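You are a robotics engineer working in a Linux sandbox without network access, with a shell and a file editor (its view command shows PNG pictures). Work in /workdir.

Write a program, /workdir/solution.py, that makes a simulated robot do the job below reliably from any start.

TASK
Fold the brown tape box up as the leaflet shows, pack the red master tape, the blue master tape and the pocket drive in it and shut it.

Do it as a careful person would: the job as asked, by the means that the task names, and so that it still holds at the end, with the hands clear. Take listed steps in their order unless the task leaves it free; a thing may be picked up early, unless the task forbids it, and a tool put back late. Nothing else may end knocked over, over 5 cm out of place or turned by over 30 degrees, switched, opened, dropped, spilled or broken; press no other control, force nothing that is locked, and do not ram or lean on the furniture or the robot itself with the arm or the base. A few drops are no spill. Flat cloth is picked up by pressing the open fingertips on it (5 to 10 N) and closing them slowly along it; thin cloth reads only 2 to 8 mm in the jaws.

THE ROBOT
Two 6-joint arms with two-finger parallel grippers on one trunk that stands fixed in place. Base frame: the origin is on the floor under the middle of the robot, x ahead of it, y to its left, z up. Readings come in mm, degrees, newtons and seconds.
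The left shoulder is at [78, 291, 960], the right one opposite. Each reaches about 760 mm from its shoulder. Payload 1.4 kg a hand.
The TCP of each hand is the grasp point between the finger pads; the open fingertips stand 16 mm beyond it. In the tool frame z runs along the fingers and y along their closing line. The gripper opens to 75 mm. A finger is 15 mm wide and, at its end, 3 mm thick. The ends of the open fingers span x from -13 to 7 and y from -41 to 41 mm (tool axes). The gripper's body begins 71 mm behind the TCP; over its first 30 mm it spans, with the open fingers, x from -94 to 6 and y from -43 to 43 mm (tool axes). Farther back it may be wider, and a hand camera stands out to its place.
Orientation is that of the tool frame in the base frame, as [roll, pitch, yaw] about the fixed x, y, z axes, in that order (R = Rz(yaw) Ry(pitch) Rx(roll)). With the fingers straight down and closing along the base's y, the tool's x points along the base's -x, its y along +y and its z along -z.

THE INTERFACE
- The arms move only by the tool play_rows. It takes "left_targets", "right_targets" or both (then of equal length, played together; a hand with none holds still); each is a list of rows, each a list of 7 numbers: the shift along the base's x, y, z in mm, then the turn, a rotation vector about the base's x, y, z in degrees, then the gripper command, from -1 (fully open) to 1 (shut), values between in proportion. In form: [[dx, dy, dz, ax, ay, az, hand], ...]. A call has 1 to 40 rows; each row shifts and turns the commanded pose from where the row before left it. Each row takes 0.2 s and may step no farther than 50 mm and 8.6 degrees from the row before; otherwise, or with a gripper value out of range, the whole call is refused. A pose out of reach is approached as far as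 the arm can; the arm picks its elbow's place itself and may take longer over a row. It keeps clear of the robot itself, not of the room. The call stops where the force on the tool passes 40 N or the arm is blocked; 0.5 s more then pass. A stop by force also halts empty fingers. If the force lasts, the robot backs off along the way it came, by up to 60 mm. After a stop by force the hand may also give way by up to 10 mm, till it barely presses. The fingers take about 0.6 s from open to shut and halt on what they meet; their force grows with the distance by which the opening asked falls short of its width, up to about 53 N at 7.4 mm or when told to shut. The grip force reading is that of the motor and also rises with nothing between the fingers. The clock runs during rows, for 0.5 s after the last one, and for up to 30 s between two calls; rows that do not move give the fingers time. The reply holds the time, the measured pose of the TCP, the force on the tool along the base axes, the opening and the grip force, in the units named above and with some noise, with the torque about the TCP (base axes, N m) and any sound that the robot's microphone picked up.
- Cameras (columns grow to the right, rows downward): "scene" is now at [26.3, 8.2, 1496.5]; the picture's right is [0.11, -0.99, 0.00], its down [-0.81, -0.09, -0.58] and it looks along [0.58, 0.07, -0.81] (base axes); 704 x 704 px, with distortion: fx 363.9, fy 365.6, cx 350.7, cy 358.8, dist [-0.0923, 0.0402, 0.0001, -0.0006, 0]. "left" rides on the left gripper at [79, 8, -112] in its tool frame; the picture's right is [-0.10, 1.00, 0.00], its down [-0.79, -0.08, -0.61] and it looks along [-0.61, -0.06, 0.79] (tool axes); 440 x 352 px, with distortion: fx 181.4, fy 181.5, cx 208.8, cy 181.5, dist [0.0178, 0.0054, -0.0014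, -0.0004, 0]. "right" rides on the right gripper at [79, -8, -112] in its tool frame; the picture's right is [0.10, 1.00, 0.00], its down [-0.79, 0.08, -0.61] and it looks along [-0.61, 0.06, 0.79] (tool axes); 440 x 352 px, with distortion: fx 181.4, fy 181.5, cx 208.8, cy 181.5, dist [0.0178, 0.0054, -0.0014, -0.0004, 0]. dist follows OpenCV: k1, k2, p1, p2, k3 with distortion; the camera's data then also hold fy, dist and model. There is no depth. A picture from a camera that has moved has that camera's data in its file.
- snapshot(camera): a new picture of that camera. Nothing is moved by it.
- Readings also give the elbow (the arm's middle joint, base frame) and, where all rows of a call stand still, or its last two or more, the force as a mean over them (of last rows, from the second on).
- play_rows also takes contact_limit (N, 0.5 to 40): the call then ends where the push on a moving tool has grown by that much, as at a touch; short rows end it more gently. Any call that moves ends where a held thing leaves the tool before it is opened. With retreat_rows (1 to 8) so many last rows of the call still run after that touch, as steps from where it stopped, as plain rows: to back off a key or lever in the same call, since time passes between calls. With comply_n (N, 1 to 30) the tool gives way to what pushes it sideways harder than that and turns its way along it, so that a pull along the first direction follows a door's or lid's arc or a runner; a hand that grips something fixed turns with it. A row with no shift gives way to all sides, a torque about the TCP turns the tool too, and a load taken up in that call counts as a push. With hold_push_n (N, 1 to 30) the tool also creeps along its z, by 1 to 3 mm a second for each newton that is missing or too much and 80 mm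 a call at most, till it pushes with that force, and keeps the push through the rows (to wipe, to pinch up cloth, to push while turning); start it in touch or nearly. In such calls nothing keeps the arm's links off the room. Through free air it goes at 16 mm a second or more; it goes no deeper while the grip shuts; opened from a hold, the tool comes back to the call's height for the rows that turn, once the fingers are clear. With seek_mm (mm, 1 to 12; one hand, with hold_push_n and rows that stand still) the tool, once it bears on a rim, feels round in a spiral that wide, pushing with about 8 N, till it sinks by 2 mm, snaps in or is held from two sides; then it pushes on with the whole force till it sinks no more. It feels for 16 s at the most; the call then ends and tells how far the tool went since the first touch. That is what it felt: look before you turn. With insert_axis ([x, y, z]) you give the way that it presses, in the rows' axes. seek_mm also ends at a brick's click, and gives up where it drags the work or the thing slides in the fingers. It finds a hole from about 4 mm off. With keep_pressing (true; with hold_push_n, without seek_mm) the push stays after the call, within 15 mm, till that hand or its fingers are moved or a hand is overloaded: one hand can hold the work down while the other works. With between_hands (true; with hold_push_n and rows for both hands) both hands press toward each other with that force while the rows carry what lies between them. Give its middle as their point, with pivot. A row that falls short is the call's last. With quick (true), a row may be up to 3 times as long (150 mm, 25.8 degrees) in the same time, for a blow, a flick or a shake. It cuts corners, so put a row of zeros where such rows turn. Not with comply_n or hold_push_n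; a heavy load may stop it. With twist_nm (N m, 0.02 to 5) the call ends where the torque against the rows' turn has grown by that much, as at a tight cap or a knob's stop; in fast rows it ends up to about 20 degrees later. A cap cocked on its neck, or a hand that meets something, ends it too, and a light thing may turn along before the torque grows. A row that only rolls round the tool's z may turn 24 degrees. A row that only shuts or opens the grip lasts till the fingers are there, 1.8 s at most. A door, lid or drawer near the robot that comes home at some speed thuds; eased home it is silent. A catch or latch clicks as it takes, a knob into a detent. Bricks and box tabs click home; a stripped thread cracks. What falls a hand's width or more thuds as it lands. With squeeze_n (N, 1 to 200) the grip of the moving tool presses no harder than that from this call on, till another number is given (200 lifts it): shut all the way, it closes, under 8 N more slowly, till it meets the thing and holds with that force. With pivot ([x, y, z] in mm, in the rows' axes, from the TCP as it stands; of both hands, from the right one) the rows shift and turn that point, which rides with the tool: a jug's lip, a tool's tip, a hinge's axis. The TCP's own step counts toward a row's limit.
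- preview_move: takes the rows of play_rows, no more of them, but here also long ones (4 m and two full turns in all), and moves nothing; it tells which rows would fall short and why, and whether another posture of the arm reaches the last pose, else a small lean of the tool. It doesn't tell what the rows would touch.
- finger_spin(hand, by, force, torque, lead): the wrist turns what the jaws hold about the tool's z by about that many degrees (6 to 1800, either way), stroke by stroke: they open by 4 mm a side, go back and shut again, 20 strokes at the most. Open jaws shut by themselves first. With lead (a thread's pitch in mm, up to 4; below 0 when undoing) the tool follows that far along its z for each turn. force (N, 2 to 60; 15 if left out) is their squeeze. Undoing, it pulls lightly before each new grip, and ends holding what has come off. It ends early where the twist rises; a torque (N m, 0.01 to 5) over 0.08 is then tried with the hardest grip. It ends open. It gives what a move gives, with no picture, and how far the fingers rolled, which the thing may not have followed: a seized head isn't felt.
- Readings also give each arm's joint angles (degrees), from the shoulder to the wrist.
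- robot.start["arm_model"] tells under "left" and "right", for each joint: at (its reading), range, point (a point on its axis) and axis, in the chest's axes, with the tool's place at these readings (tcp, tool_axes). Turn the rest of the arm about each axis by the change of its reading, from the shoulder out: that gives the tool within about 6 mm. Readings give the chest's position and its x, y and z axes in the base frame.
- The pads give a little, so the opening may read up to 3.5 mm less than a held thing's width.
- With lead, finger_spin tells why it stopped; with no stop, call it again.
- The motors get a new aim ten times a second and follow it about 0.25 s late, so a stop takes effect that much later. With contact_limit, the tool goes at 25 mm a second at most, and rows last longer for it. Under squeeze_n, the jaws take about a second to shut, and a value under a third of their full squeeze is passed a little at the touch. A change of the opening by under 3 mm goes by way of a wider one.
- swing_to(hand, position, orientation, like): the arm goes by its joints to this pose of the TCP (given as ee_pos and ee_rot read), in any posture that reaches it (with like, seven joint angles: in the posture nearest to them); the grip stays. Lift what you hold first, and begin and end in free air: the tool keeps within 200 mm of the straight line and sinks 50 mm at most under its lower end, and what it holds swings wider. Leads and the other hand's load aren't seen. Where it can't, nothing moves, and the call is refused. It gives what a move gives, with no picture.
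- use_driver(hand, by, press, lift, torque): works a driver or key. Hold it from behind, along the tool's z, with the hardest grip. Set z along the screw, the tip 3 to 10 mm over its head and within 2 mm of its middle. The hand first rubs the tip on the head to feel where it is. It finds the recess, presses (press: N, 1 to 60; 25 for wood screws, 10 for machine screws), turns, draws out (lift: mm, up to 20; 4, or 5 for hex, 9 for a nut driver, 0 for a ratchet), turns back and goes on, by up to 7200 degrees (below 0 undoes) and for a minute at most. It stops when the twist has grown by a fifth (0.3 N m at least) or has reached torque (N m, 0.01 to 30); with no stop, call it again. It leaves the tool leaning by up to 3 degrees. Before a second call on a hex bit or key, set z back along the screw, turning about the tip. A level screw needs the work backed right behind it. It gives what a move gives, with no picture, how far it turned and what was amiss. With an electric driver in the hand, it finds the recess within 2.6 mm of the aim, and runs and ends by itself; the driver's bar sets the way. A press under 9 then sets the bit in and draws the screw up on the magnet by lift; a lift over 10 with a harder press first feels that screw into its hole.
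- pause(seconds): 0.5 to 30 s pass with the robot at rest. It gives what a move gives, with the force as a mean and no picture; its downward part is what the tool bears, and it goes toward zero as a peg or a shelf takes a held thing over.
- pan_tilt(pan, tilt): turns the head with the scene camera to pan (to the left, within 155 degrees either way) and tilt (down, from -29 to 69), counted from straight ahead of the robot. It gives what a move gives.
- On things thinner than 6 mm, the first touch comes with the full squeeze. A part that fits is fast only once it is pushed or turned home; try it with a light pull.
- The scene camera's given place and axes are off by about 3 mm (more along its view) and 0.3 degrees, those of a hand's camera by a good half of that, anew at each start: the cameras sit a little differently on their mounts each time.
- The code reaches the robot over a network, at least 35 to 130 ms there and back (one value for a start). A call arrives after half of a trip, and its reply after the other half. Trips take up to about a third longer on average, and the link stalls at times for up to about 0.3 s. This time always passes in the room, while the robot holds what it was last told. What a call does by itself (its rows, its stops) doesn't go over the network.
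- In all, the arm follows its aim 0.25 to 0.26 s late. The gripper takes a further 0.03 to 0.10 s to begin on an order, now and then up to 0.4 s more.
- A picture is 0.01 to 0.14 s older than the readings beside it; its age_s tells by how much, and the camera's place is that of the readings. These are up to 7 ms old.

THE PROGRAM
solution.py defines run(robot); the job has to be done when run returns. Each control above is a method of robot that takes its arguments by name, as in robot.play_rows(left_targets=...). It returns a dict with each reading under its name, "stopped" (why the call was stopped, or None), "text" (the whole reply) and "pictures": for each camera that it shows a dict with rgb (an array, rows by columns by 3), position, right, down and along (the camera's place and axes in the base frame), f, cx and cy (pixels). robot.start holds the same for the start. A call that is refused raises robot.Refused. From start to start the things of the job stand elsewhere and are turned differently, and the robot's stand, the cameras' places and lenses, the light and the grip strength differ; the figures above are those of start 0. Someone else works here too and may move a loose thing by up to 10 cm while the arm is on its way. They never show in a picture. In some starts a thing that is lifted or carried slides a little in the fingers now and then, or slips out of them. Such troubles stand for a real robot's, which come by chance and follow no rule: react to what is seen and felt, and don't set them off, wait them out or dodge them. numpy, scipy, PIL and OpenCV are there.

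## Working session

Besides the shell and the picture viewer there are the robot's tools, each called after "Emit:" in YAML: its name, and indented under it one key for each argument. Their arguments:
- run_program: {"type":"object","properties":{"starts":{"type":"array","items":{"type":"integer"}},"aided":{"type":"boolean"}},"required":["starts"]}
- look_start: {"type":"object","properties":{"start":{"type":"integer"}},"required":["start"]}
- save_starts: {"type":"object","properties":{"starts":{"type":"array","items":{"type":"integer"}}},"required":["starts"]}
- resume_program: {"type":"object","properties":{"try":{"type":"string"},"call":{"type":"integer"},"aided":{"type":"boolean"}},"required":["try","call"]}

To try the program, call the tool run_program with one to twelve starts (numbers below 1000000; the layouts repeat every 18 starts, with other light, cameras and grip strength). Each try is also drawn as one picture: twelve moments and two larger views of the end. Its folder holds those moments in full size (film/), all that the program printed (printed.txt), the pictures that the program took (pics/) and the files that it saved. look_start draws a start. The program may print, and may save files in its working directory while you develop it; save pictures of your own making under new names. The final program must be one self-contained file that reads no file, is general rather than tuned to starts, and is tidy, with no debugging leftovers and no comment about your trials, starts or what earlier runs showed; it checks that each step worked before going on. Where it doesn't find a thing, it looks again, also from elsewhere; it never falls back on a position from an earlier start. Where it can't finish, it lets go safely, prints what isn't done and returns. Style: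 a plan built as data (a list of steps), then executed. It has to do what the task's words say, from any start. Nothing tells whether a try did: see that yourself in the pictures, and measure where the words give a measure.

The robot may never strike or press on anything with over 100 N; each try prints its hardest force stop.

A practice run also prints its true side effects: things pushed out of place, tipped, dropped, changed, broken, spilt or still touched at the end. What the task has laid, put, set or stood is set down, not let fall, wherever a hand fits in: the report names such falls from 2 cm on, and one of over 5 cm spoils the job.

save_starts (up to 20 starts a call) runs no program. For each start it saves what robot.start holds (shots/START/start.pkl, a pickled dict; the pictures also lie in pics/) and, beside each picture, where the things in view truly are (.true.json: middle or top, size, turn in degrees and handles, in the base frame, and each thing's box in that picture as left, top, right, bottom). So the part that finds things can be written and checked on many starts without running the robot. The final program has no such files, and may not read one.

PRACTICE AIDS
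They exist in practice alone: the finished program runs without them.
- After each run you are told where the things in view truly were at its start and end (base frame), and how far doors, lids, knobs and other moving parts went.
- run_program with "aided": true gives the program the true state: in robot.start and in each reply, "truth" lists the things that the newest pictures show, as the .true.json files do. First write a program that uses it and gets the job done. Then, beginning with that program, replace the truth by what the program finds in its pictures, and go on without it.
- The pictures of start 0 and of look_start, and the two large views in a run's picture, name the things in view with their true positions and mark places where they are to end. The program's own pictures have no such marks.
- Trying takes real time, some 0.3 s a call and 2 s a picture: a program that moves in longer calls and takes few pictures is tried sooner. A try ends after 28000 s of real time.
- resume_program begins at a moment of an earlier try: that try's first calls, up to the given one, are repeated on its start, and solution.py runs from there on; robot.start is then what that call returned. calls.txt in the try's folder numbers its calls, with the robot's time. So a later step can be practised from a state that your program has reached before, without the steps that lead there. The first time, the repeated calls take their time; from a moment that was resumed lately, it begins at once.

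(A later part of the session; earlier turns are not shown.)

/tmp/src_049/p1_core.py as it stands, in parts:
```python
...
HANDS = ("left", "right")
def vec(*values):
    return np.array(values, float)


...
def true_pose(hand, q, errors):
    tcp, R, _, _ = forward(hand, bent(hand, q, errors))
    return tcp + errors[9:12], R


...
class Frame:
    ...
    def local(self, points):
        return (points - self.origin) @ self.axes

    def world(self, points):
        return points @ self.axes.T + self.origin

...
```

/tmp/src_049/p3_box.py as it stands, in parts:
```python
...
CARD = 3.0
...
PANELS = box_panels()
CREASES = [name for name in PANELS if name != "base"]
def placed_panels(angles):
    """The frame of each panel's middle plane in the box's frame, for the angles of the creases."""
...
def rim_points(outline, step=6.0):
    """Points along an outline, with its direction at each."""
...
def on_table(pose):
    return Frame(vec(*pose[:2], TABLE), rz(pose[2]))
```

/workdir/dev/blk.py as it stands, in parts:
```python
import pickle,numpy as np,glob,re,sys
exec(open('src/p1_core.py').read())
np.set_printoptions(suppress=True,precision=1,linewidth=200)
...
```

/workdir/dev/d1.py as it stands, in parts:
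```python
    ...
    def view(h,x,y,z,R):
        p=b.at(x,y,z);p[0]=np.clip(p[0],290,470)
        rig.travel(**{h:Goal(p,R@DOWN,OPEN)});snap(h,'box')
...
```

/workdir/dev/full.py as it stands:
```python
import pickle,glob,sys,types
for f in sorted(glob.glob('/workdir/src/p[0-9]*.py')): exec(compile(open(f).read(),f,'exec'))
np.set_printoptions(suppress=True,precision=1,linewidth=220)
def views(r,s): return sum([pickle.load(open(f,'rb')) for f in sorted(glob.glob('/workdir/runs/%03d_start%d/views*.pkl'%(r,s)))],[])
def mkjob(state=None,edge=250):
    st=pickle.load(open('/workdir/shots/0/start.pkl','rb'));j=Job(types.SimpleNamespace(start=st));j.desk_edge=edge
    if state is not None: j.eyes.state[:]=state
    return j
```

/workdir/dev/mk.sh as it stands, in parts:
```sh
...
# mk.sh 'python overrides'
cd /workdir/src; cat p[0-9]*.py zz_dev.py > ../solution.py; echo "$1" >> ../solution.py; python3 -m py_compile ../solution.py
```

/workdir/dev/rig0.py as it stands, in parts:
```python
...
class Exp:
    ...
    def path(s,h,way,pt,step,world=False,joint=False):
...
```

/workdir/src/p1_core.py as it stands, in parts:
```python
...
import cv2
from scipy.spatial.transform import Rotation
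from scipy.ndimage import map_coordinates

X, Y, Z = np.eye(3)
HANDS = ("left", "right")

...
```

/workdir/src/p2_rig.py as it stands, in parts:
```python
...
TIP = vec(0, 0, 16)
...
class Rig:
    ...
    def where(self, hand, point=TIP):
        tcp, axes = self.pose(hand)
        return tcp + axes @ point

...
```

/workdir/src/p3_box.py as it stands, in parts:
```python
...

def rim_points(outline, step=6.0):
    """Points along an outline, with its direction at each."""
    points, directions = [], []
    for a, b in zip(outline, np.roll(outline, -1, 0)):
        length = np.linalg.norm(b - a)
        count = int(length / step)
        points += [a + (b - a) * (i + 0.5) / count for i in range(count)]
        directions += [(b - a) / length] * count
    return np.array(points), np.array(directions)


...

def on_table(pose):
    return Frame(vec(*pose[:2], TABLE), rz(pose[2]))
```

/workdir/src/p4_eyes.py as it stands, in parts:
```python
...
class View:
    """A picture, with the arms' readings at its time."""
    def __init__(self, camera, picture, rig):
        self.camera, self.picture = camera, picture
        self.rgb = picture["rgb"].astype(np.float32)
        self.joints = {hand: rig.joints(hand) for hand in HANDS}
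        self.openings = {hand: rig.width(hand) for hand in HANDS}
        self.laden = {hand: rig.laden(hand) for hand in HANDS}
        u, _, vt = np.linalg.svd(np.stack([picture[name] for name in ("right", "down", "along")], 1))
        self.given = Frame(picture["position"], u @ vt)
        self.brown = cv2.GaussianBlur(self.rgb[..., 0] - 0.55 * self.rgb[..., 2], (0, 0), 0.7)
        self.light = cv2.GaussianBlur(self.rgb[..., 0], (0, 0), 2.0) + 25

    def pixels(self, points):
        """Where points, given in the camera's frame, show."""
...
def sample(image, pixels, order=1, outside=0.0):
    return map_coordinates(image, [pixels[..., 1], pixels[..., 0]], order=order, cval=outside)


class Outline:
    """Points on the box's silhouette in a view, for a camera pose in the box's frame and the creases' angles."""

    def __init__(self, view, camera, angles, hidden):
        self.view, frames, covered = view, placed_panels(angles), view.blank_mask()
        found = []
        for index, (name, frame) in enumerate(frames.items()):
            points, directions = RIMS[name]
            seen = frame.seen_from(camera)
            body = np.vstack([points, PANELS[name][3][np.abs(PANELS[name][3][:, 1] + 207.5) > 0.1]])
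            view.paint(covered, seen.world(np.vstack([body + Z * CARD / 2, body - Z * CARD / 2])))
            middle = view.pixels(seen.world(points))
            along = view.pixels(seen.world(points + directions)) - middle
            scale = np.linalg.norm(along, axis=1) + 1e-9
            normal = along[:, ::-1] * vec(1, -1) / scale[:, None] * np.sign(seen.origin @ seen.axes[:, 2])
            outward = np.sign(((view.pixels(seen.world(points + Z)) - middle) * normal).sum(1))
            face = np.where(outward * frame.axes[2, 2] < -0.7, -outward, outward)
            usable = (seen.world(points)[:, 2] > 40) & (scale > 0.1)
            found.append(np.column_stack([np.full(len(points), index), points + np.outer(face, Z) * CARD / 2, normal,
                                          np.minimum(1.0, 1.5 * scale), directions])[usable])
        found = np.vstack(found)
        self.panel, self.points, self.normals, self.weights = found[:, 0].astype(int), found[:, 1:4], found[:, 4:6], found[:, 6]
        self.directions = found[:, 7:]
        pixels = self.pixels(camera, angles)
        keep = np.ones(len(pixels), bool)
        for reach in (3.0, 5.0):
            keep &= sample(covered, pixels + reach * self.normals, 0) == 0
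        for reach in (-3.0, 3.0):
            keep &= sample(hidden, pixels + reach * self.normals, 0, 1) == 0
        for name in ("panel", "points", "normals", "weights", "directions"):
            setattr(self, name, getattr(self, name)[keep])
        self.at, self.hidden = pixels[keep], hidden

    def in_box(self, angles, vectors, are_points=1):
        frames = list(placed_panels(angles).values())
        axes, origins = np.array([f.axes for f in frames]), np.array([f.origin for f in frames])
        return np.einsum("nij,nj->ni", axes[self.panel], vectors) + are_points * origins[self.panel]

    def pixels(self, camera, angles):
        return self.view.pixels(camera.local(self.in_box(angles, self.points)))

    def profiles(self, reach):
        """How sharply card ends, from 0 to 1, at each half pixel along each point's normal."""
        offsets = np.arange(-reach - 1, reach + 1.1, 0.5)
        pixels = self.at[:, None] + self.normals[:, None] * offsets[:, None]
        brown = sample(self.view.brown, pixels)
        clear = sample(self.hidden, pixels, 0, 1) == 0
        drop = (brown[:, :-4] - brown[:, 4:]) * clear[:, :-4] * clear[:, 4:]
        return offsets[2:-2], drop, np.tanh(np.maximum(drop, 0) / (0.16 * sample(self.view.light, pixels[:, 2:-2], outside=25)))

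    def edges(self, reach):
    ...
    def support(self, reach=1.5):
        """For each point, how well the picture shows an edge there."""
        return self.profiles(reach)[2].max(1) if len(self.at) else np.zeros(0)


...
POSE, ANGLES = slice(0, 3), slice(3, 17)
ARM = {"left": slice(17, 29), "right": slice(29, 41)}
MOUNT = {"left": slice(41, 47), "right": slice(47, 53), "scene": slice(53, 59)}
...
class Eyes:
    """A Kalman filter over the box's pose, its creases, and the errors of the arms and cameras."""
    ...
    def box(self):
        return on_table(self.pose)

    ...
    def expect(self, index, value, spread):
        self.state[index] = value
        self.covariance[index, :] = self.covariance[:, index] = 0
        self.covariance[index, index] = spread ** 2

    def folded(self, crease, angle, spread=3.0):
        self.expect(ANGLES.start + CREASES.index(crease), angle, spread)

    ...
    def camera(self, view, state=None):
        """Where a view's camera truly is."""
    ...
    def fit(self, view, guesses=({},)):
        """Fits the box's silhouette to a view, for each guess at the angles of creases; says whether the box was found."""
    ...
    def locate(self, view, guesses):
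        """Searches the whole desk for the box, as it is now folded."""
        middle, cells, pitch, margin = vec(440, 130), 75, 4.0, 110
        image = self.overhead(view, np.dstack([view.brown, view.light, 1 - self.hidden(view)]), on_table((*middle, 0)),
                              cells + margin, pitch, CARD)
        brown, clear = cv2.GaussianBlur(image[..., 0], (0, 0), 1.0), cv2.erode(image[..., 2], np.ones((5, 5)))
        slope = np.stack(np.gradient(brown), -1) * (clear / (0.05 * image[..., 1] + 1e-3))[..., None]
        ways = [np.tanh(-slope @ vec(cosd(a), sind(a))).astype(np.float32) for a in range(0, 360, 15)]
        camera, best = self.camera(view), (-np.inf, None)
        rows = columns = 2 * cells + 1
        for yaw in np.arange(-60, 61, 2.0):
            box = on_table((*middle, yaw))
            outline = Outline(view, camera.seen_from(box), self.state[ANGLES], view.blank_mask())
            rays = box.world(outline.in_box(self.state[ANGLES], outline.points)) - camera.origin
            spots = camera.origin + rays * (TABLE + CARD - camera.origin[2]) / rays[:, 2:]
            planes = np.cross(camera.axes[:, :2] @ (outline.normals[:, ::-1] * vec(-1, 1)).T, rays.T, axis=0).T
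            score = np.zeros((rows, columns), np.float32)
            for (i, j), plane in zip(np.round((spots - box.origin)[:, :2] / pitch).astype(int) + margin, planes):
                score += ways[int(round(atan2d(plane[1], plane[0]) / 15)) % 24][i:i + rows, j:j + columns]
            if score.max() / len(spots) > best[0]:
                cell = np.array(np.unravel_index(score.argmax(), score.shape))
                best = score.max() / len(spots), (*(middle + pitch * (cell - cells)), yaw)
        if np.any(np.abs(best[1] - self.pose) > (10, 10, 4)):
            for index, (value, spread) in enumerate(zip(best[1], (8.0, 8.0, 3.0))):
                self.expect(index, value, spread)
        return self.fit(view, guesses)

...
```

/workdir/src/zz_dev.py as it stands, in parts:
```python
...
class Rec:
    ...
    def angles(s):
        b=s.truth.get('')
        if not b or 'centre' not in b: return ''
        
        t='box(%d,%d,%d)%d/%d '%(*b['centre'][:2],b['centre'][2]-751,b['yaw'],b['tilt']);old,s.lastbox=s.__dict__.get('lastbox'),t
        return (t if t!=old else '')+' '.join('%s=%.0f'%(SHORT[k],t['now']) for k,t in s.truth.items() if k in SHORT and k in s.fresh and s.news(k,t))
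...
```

```bash
cd /workdir; cat >> dev/full.py <<'E'
def say(*a): pass
class FakeRig(Rig):
    def __init__(s): s.errors={}
    def laden(s,h): return False
def mkview(d):
    rig=FakeRig();rig.reading={**{h+'_joint angles':np.insert(d['joints'][h],2,0) for h in HANDS},**{h+'_grip_width':d['openings'][h] for h in HANDS}}
    v=View(d['cam'],d['pic'],rig);v.laden=d['laden'];return v
def truepose(d): c,y=d['truth'][''];return vec(*c[:2],y)
def flatish(d): return d['truth'][''][0][2]<754
def trueangles(d): return np.array([d['truth'].get(n,0) for n in CREASES],float)
def reference(V,rounds=2):
    E=Eyes(FakeRig());vs=[(d,mkview(d)) for d in V if 'found' in d and flatish(d)];P0=E.covariance.copy()
    for r in range(rounds):
        E.covariance=P0*(1 if r==0 else .3);ok=0
        for d,v in vs:
            if r==0 and not ok: E.state[17:]=vs[4][0]['state'][17:]
            for i,(a,s) in enumerate(zip(truepose(d),(.6,.6,.35))): E.expect(i,a,s)
            for n,a in zip(CREASES,trueangles(d)): E.folded(n,a,.7)
            ok+=E.fit(v)
    return E,ok,len(vs)
def relerr(d,ref,hand,state=None):
    state=d['state'] if state is None else state;q=d['joints'][hand]
    f=lambda s,p:(lambda t,R:on_table(p).local(t+R@TIP))(*true_pose(hand,q,s[ARM[hand]]))
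    return f(state,state[:3])-f(ref,truepose(d))
E
cat > /tmp/a.py <<'E'
exec(open('/workdir/dev/full.py').read())
r,s=map(int,sys.argv[1:3])
V=views(r,s)[:int(sys.argv[3])];E,ok,n=reference(V);ref=E.state.copy();pickle.dump(ref,open('/workdir/runs/%03d_start%d/ref.pkl'%(r,s),'wb'))
print(ok,n,ref[ARM['left']],ref[ARM['right']],ref[MOUNT['scene']])
for d in V:
    if 'found' in d and (d['cam']!='scene' or d['tag']=='overview'): print(d['n'],d['cam'][0],d['tag'],'d',d['state'][:3]-truepose(d),'rel',relerr(d,ref,d['cam']) if d['cam']!='scene' else '')
E
(python3 /tmp/a.py 50 22 75 > /tmp/o1.txt &  python3 /tmp/a.py 50 32 70 > /tmp/o2.txt; wait); paste -d'|' <(cut -c1-75 /tmp/o1.txt | tail -n +2| awk '{printf "%-75s\n",$0}') <(cut -c1-75 /tmp/o2.txt| tail -n +2); head -1 /tmp/o1.txt /tmp/o2.txt
```

```text
3 s overview d [ 1.5  6.7 -0. ] rel                                        |3 s overview d [ 0.8 -1.2  0.4] rel 
6 l  d [ 0.9  6.4 -0.2] rel [-2.8  0.3 -1. ]                               |6 l  d [-0.5 -0.7  0.3] rel [ 0.4 -1.1 -1.4]
8 r  d [-0.5  5.3  0.2] rel [-3.7  2.2 -3. ]                               |8 r  d [-1.  -0.9  0.6] rel [-2.6  0.9  1. ]
11 l  d [-1.5  4.9 -0.2] rel [-1.9 -0.5 -0.6]                              |11 l  d [ 0.7 -2.2  0.3] rel [-1.6 -0.8 -0.9]
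13 r  d [-2.4  6.8 -0.1] rel [-1.7 -0.9 -1.2]                              |13 r  d [-0.6 -1.8  0.4] rel [-0.7  0.5  1.2]
16 s overview d [ 0.1  5.2 -0. ] rel                                       |16 s overview d [ 0.1 -1.8  0.5] rel 
21 l far side d [ 0.8  3.5 -0.2] rel [0.3 3.2 0.4]                         |28 s overview d [ 0.7 -2.2  0.5] rel 
30 l far side d [ 2.1  3.7 -0. ] rel [-1.3  4.4 -0.3]                      |33 l far side d [ 1.3 -3.7  0.4] rel [-0.5  1.7 -2. ]
33 l  d [1.2 3.6 0.5] rel [-0.3  2.7 -0.9]                                 |42 l far side d [ 0.9 -3.2  0.6] rel [ 0.   1.3 -1.8]
41 s overview d [0.6 4.7 0.7] rel                                          |51 l far side d [ 0.7 -3.1  0.8] rel [-0.2  1.1 -1.7]
46 l far side d [-0.8  4.7  0.6] rel [2.2 1.5 0.3]                         |61 l far side d [ 0.1 -3.6  0.5] rel [ 0.4  2.1 -1.7]
55 l far side d [-0.7  4.7  0.3] rel [2.1 2.  0.4]                         |71 l far side d [ 0.9 -2.8  0.6] rel [-0.3  1.1 -1.7]
65 l far side d [0.  3.6 0.5] rel [1.7 2.8 0.3]                            |82 l far side d [ 9.4 -2.4  0.1] rel [-8.2  1.3 -1.4]
75 l far side d [0.3 4.8 0.2] rel [0.9 2.2 0.3]                            |85 l  d [ 5.  -2.7 -0.8] rel [-3.7  2.7 -1.7]
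83 l far side d [ 5.   5.9 -0.4] rel [-5.7  2.3 -0.3]                      |91 s overview d [ 1.2 -1.5  0. ] rel 
86 l  d [ 1.1  5.  -0.4] rel [-1.3  2.6 -0.4]                              |96 l near side d [ 1.7 -2.  -0.1] rel [-1.3 -1.3 -1.8]
92 s overview d [0.3 4.4 1. ] rel                                          |105 l near side d [ 1.4 -1.5  0.9] rel [-1.7  0.1 -1.7]
97 l near side d [-1.6  3.1  0.9] rel [ 1.5  1.3 -0.8]                     |115 l near side d [ 0.5 -0.8  0.2] rel [-0.8 -2.3 -1.7]
106 l near side d [-0.7  4.   1.1] rel [ 0.4  1.  -0.8]                    |125 l near side d [ 4.3 -0.2  0.8] rel [-4.1 -0.  -1.7]
116 l near side d [-1.2  4.1  1.2] rel [ 1.5  0.7 -0.9]                    |133 l near side d [12.9  1.8  0.2] rel [-10.4   1.2  -1.5]
126 l near side d [-1.1  4.5  1. ] rel [ 1.6 -0.1 -0.9]                    |136 l  d [ 8.3  1.  -0.4] rel [-4.3  3.1 -0.9]
131 l near side d [0.1 5.1 0.9] rel [ 0.7 -0.5 -0.8]                       |142 s overview d [10.  -0.8  2.7] rel 
141 l near side d [4.8 5.  0.4] rel [-2.4  0.5 -0.4]                       |145 r  d [5.  1.6 0.8] rel [-1.2 -1.8  2.3]
149 l near side d [9.8 7.5 1.1] rel [-5.3  1.6 -0.2]                       |149 l  d [5.1 0.2 0.5] rel [-0.2  0.9 -0.7]
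152 l  d [9.2 6.9 0.4] rel [-3.1  3.8  0.8]                                |156 l  d [4.5 0.4 0.7] rel [ 1.9  1.4 -0.1]
158 s overview d [8.4 5.3 2.4] rel                                         |163 l  d [ 2.6 -1.6  0.3] rel [0.5 2.8 0.5]
161 r  d [9.7 7.1 2.4] rel [-20.6  -1.5   0.4]                             |170 l  d [ 4.1 -1.8  0.4] rel [-1.2  0.6 -0.7]
165 l  d [6.9 8.4 1.2] rel [ 0.9 -1.   0.1]                                |178 r  d [5.  0.6 1.1] rel [-2.3 -0.8  0.9]
172 l  d [6.6 8.2 0.9] rel [-0.9  0.5 -0.4]                                |181 l  d [3.6 1.4 1.4] rel [-1.5 -0.5 -0.5]
179 l  d [7.6 4.7 0.1] rel [-1.1  3.2  1.4]                                |187 l  d [ 3.7  2.3 -0.5] rel [ 0.5 -4.2 -1.2]
186 l  d [ 5.1  3.9 -0.1] rel [ 0.7 -0.9 -0.3]                             |225 s overview d [ 2.7 -1.1  0.1] rel 
194 r  d [-0.5  3.2  0. ] rel [-2.2  2.   0.4]                             |230 l far wing d [ 4.8  1.4 -0.2] rel [-2.7  1.3 -1.3]
197 l  d [1.8 4.3 0.7] rel [ 1.1  0.5 -0.6]                                |239 l far wing d [4.5 1.1 0.3] rel [-2.1  0.1 -1.3]
203 l  d [ 5.8 -2.6  0.7] rel [-0.7  8.8 -1.5]                             |244 l far wing d [4.5 0.6 0.4] rel [-1.8 -0.3 -1.4]
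239 s overview d [ 1.9  2.4 -0. ] rel                                      |253 l far wing d [ 3.3 -0.   0.6] rel [-0.2 -0.7 -1.5]
244 l far wing d [ 3.4  6.1 -0. ] rel [-1.8  1.  -1.2]                     |258 l far wing d [ 3.4 -0.   0.7] rel [ 0.  -1.  -1.5]
253 l far wing d [3.6 5.8 0.3] rel [-1.5 -0.2 -1.2]                        |265 l  d [2.9 4.  0.5] rel [-0.7 -5.4 -0.3]
262 l far wing d [3.4 5.  1.1] rel [ 2.1 -1.7 -1.1]                        |271 s overview d [ 4.3 -1.5  0.6] rel 
271 l far wing d [3.  4.8 1.2] rel [ 2.3 -2.6 -1.2]                        |276 l far wing d [ 4.5 -1.5  0.5] rel [ 0.3 -0.6 -0.8]
276 l far wing d [3.  4.3 1.2] rel [ 2.4 -2.5 -1.2]                        |285 l far wing d [ 5.  -0.9  0.8] rel [ 0.1 -1.7 -0.8]
287 l far wing d [2.5 3.2 0.7] rel [ 0.5 -1.  -1.2]                        |290 l far wing d [ 4.9 -1.6  0.7] rel [ 0.2 -1.  -1. ]
297 l far wing d [2.5 3.1 0.7] rel [-0.1 -1.  -1.3]                        |299 l far wing d [ 4.1 -0.6  0.6] rel [-0.3 -2.  -1. ]
302 l far wing d [2.  2.4 0.5] rel [-0.  -0.2 -1.5]                        |
312 l far wing d [2.6 3.  0.8] rel [ 0.6 -1.1 -1.4]                        |
320 l far wing d [1.6 2.4 0.6] rel [ 0.9 -0.3 -1.7]                        |
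323 r  d [2.3 4.  0.4] rel [-2.6  0.   0.5]                                |
329 s overview d [4.3 3.6 0.4] rel                                         |
==> /tmp/o1.txt <==
71 71 [ 0.2 -1.7  0.1  2.6  0.4  1.8  0.1  0.2  0.5 16.  -1.6 -0.7] [-0.5  0.3 -0.5  4.4  1.3  2.3  0.   0.3  0.6 21.1  0.3  5.2] [1.1 2.1 0.5 0.1 0.5 0.3]

==> /tmp/o2.txt <==
62 62 [ 0.5 -1.   1.5  2.   0.6  2.5  0.1  0.3  0.7 25.1  1.6  6.3] [-1.   0.4 -0.7  1.9  0.7  1.1  0.   0.1  0.5  3.9  2.5  4.5] [-2.5  4.7  0.9  0.4  0.2  0.2]
```

```bash
cd /workdir; cat >> dev/full.py <<'E'
def sheet(ims,n=4,f='/workdir/pics/a.png'):
    ims=list(ims)+[ims[0]*0]*(-len(ims)%n);cv2.imwrite(f,np.vstack([np.hstack(ims[i:i+n]) for i in range(0,len(ims),n)])[:,:,::-1])
def show(v,k=1.4,g=.7): return cv2.resize(((v.rgb/255.)**g*255).astype('uint8'),None,fx=k,fy=k,interpolation=cv2.INTER_CUBIC)
def crop(v,im,k): 
    if v.camera!='scene': return im[::-1,::-1].copy()
    h,w=round(352*k),round(440*k);return im[int(230*k):int(230*k)+h,int(60*k):int(60*k)+w].copy()
E
python3 - <<'E'
exec(open('dev/full.py').read())
V={d['n']:d for d in views(50,22) if 'found' in d}
sheet([crop(mkview(V[n]),show(mkview(V[n]),1.2),1.2) for n in (21,83,149,161,194,203,244,323,329)],3)
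E
```

```text
(no output)
```

View /workdir/pics/a.png

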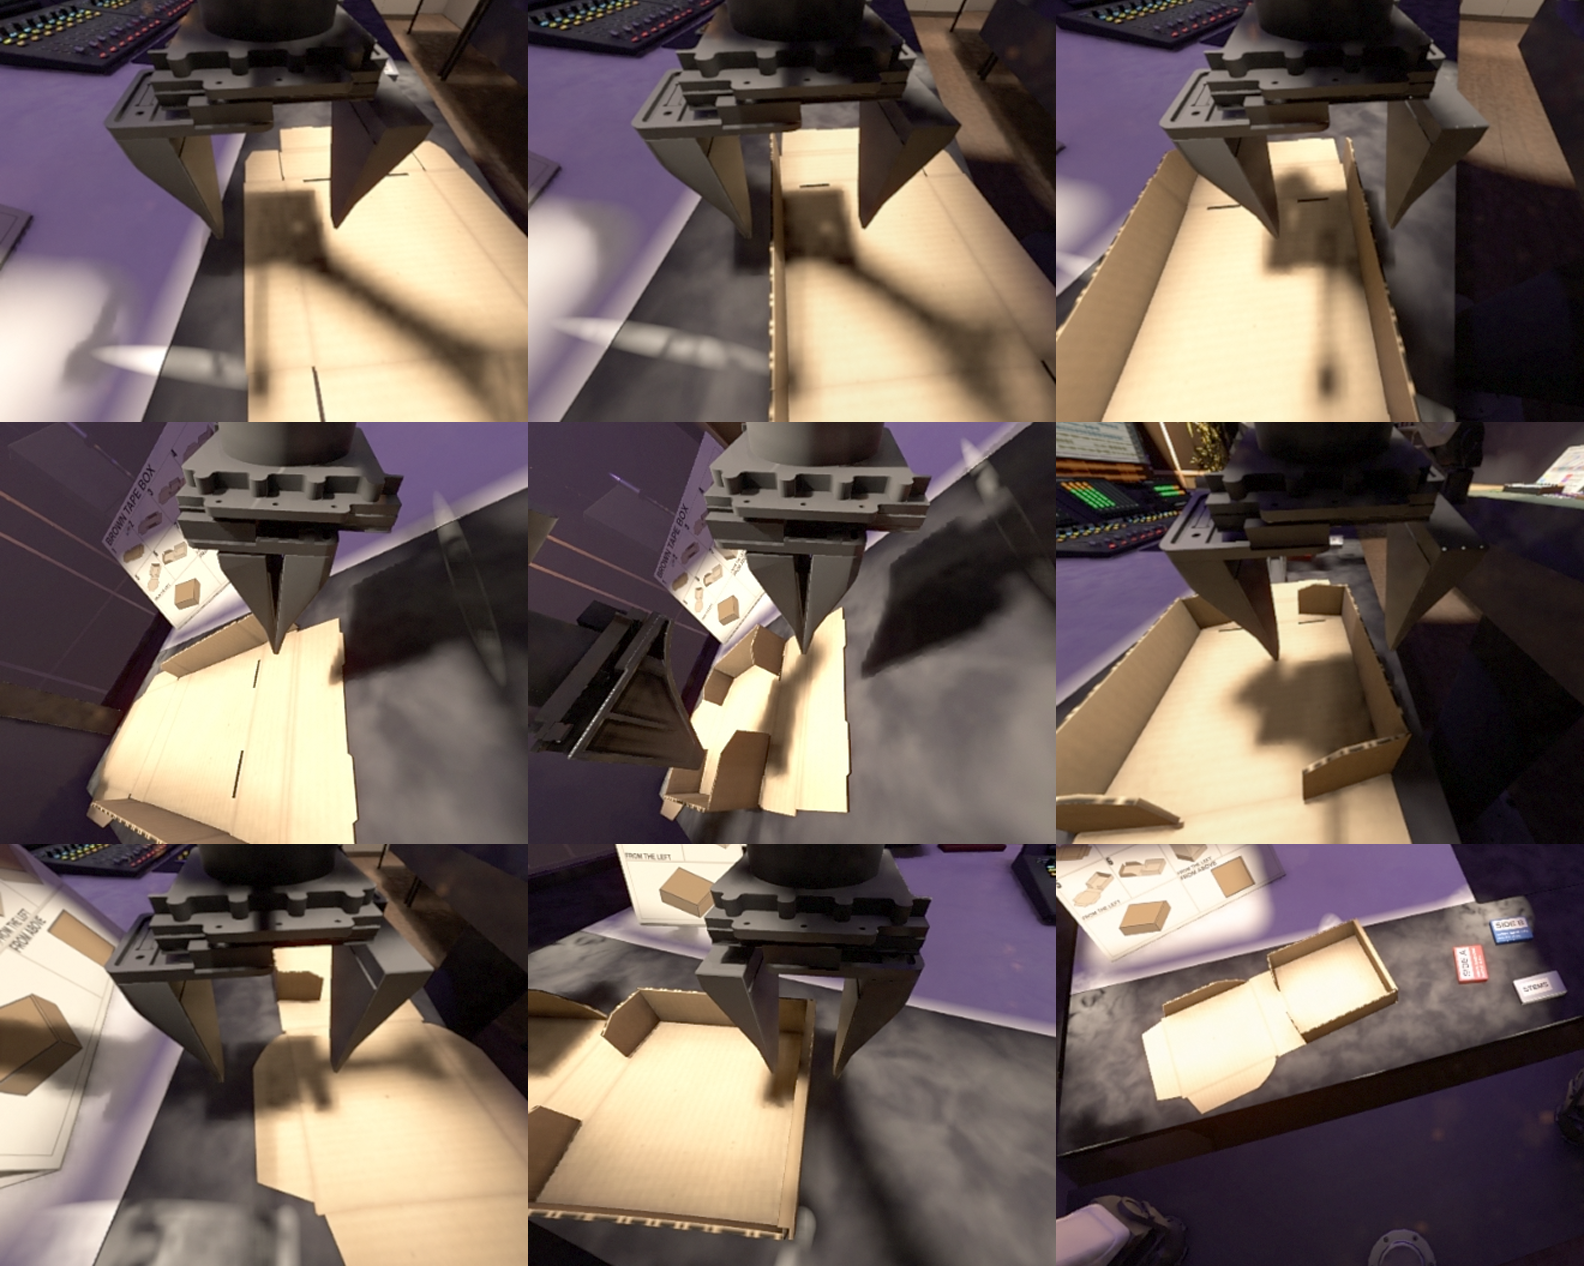

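```bash
cd /workdir; cat > dev/ed.py <<'E'
def sub(f,a,b,n=1):
    s=open(f).read(); assert a in s,(f,a); open(f,'w').write(s.replace(a,b,n))
def between(f,a,b,new):
    s=open(f).read(); i=s.index(a); j=s.index(b,i) if b else len(s); open(f,'w').write(s[:i]+new+s[j:])
S='/workdir/src/';C=S+'p1_core.py';R=S+'p2_rig.py';B=S+'p3_box.py';Ey=S+'p4_eyes.py';J=S+'p5_job.py';F=S+'p6_fold.py';I=S+'p7_items.py';L=S+'p8_lid.py';P=S+'p9_plan.py';D=S+'zz_dev.py'
E
cp -r src /tmp/src_050; python3 - <<'E'
exec(open('dev/ed.py').read())
sub(C,"from scipy.spatial.transform import Rotation\nfrom scipy.ndimage import map_coordinates\n","from scipy.ndimage import map_coordinates\nfrom scipy.spatial import ConvexHull\nfrom scipy.spatial.transform import Rotation\n")
between(B,"def rim_points(","def on_table",'''def rim_points(name, step=6.0):
    """Points along a panel's outline, its direction at each, and whether they lie on the panel's crease."""
    parent, pivot, axis, outline = PANELS[name]
    points, directions = [], []
    for a, b in zip(outline, np.roll(outline, -1, 0)):
        length = np.linalg.norm(b - a)
        count = int(length / step)
        points += [a + (b - a) * (i + 0.5) / count for i in range(count)]
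        directions += [(b - a) / length] * count
    return np.array(points), np.array(directions), np.linalg.norm(np.cross(points - pivot, axis), axis=1) < 0.1 * bool(parent)


def slab(name):
    """The planes that bound a panel, without its tabs."""
    corners = np.maximum(PANELS[name][3], vec(-999, -204.5, 0))
    return np.unique(ConvexHull(np.vstack([corners + Z * CARD / 2, corners - Z * CARD / 2])).equations.round(6), axis=0)


RIMS = {name: rim_points(name) for name in PANELS}
SLABS = {name: slab(name) for name in PANELS}


def first_met(frames, eye, points):
    """The index of the first panel that the ray from an eye through each point meets; one past the last for none."""
    depths = np.full((len(frames) + 1, len(points)), 1e6)
    for depth, (name, frame) in zip(depths, frames.items()):
        planes = SLABS[name]
        rate = (points - eye) @ frame.axes @ planes[:, :3].T + 1e-9
        crossing = -(planes[:, :3] @ frame.local(eye) + planes[:, 3]) / rate
        enter, leave = np.where(rate < 0, crossing, 0).max(1), np.where(rate > 0, crossing, np.inf).min(1)
        depth[:] = np.where(enter < leave, enter, np.inf)
    return depths.argmin(0)


''')
sub(Ey,"        self.light = cv2","        self.green = cv2.GaussianBlur(0.6 * self.rgb[..., 1], (0, 0), 0.7)\n        self.light = cv2")
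between(Ey,"class Outline:","    def in_box(",'''class Outline:
    """Points on the box's edges in a view, for a camera pose in the box's frame and the creases' angles.

    Edges show where card ends, and where a standing panel borders on a level one, which is lit better.
    Their normals point away from the brighter side.
    """

    def __init__(self, view, camera, angles, hidden):
        self.view, self.hidden, frames, found = view, hidden, placed_panels(angles), []
        facing = [np.sign(frame.local(camera.origin)[2]) for frame in frames.values()]
        lit = np.array([side * frame.axes[2, 2] for side, frame in zip(facing, frames.values())] + [0.0])
        for index, (name, frame) in enumerate(frames.items()):
            points, directions, on_crease = RIMS[name]
            across = np.cross(directions, points - frame.local(camera.origin)) * -facing[index]
            across /= np.linalg.norm(across, axis=1)[:, None]
            outward = np.sign(across[:, 2])
            outer_face = np.where(outward * frame.axes[2, 2] < -0.7, -outward, outward)
            for inner, face in [(0, outer_face), (1, np.full(len(points), facing[index]))][:1 + int(lit[index] < 0.5)]:
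                shift = np.outer(face, Z) + np.cross(Z, directions) * (on_crease & (face > 0))[:, None]
                found.append(np.column_stack([np.tile((index, inner), (len(points), 1)), points + shift * CARD / 2, directions, across]))
        found = np.vstack(found)
        self.panel, self.inner, self.points, self.directions = found[:, 0].astype(int), found[:, 1] > 0, found[:, 2:5], found[:, 5:8]
        places, across = self.in_box(angles, self.points), self.in_box(angles, found[:, 8:], 0)
        self.at, depth = view.pixels(camera.local(places)), camera.local(places)[:, 2]
        along, beside = (view.pixels(camera.local(places + step)) - self.at for step in (self.in_box(angles, self.directions, 0), across))
        scale = np.linalg.norm(along, axis=1) + 1e-9
        self.normals = along[:, ::-1] * vec(1, -1) / scale[:, None]
        pixels_per_mm = (beside * self.normals).sum(1) + 1e-9
        self.normals *= (np.sign(pixels_per_mm) * (1 - 2 * self.inner))[:, None]
        self.weights = np.minimum(1.0, 1.5 * scale)
        keep = (depth > 40) & (scale > 0.1)
        for reach in (-3.0, 3.0):
            keep &= sample(hidden, self.at + reach * self.normals, 0, 1) == 0
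        for reach in (3.0, 5.0, -2.0):
            met = first_met(frames, camera.origin, (places + across * (reach / np.abs(pixels_per_mm))[:, None])[keep])
            if reach > 0:
                keep[keep] = np.where(self.inner[keep], lit[met] > 0.9, met == len(frames))
            else:
                keep[keep] = ~self.inner[keep] | (met == self.panel[keep])
        for name in ("panel", "inner", "points", "directions", "at", "normals", "weights"):
            setattr(self, name, getattr(self, name)[keep])

''')
sub(Ey,"        brown = sample(self.view.brown, pixels)\n","        level = np.where(self.inner[:, None], sample(self.view.green, pixels), sample(self.view.brown, pixels))\n")
sub(Ey,"drop = (brown[:, :-4] - brown[:, 4:])","drop = (level[:, :-4] - level[:, 4:])")
sub(Ey,'How sharply card ends, from 0 to 1,','How sharp an edge there is, from 0 to 1,')
sub(Ey,"            rays = box.world(outline.in_box(self.state[ANGLES], outline.points)) - camera.origin","            rays = box.world(outline.in_box(self.state[ANGLES], outline.points)[~outline.inner]) - camera.origin")
sub(Ey,"(outline.normals[:, ::-1] * vec(-1, 1)).T","(outline.normals[~outline.inner, ::-1] * vec(-1, 1)).T")
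E
cat >> dev/full.py <<'E'
def draw(E,v,k=1.2,angles=None):
    im=show(v,k);o=E.outline(v,angles)
    for u,s,i in zip(o.at,o.support(),o.inner): cv2.circle(im,tuple(((u+.5)*k-.5).round().astype(int)),1,((0,255,0),(0,120,255))[int(i)] if s>.5 else (255,0,0),-1)
    return crop(v,im,k)
def attruth(d,ref):
    E=Eyes(FakeRig());E.state[:]=ref;E.state[:3]=truepose(d);E.state[ANGLES]=trueangles(d);return E
def getref(r,s):
    import os;f='/workdir/runs/%03d_start%d/ref.pkl'%(r,s)
    if not os.path.exists(f): pickle.dump(reference([d for d in views(r,s) if 'found' in d][:70])[0].state,open(f,'wb'))
    return pickle.load(open(f,'rb'))
E
python3 - <<'E'
exec(open('dev/full.py').read())
V={d['n']:d for d in views(50,22) if 'found' in d};ref=getref(50,22)
sheet([draw(attruth(V[n],ref),mkview(V[n])) for n in (21,83,149,161,194,203,244,323,329)],3)
E
```

```text
(no output)
```

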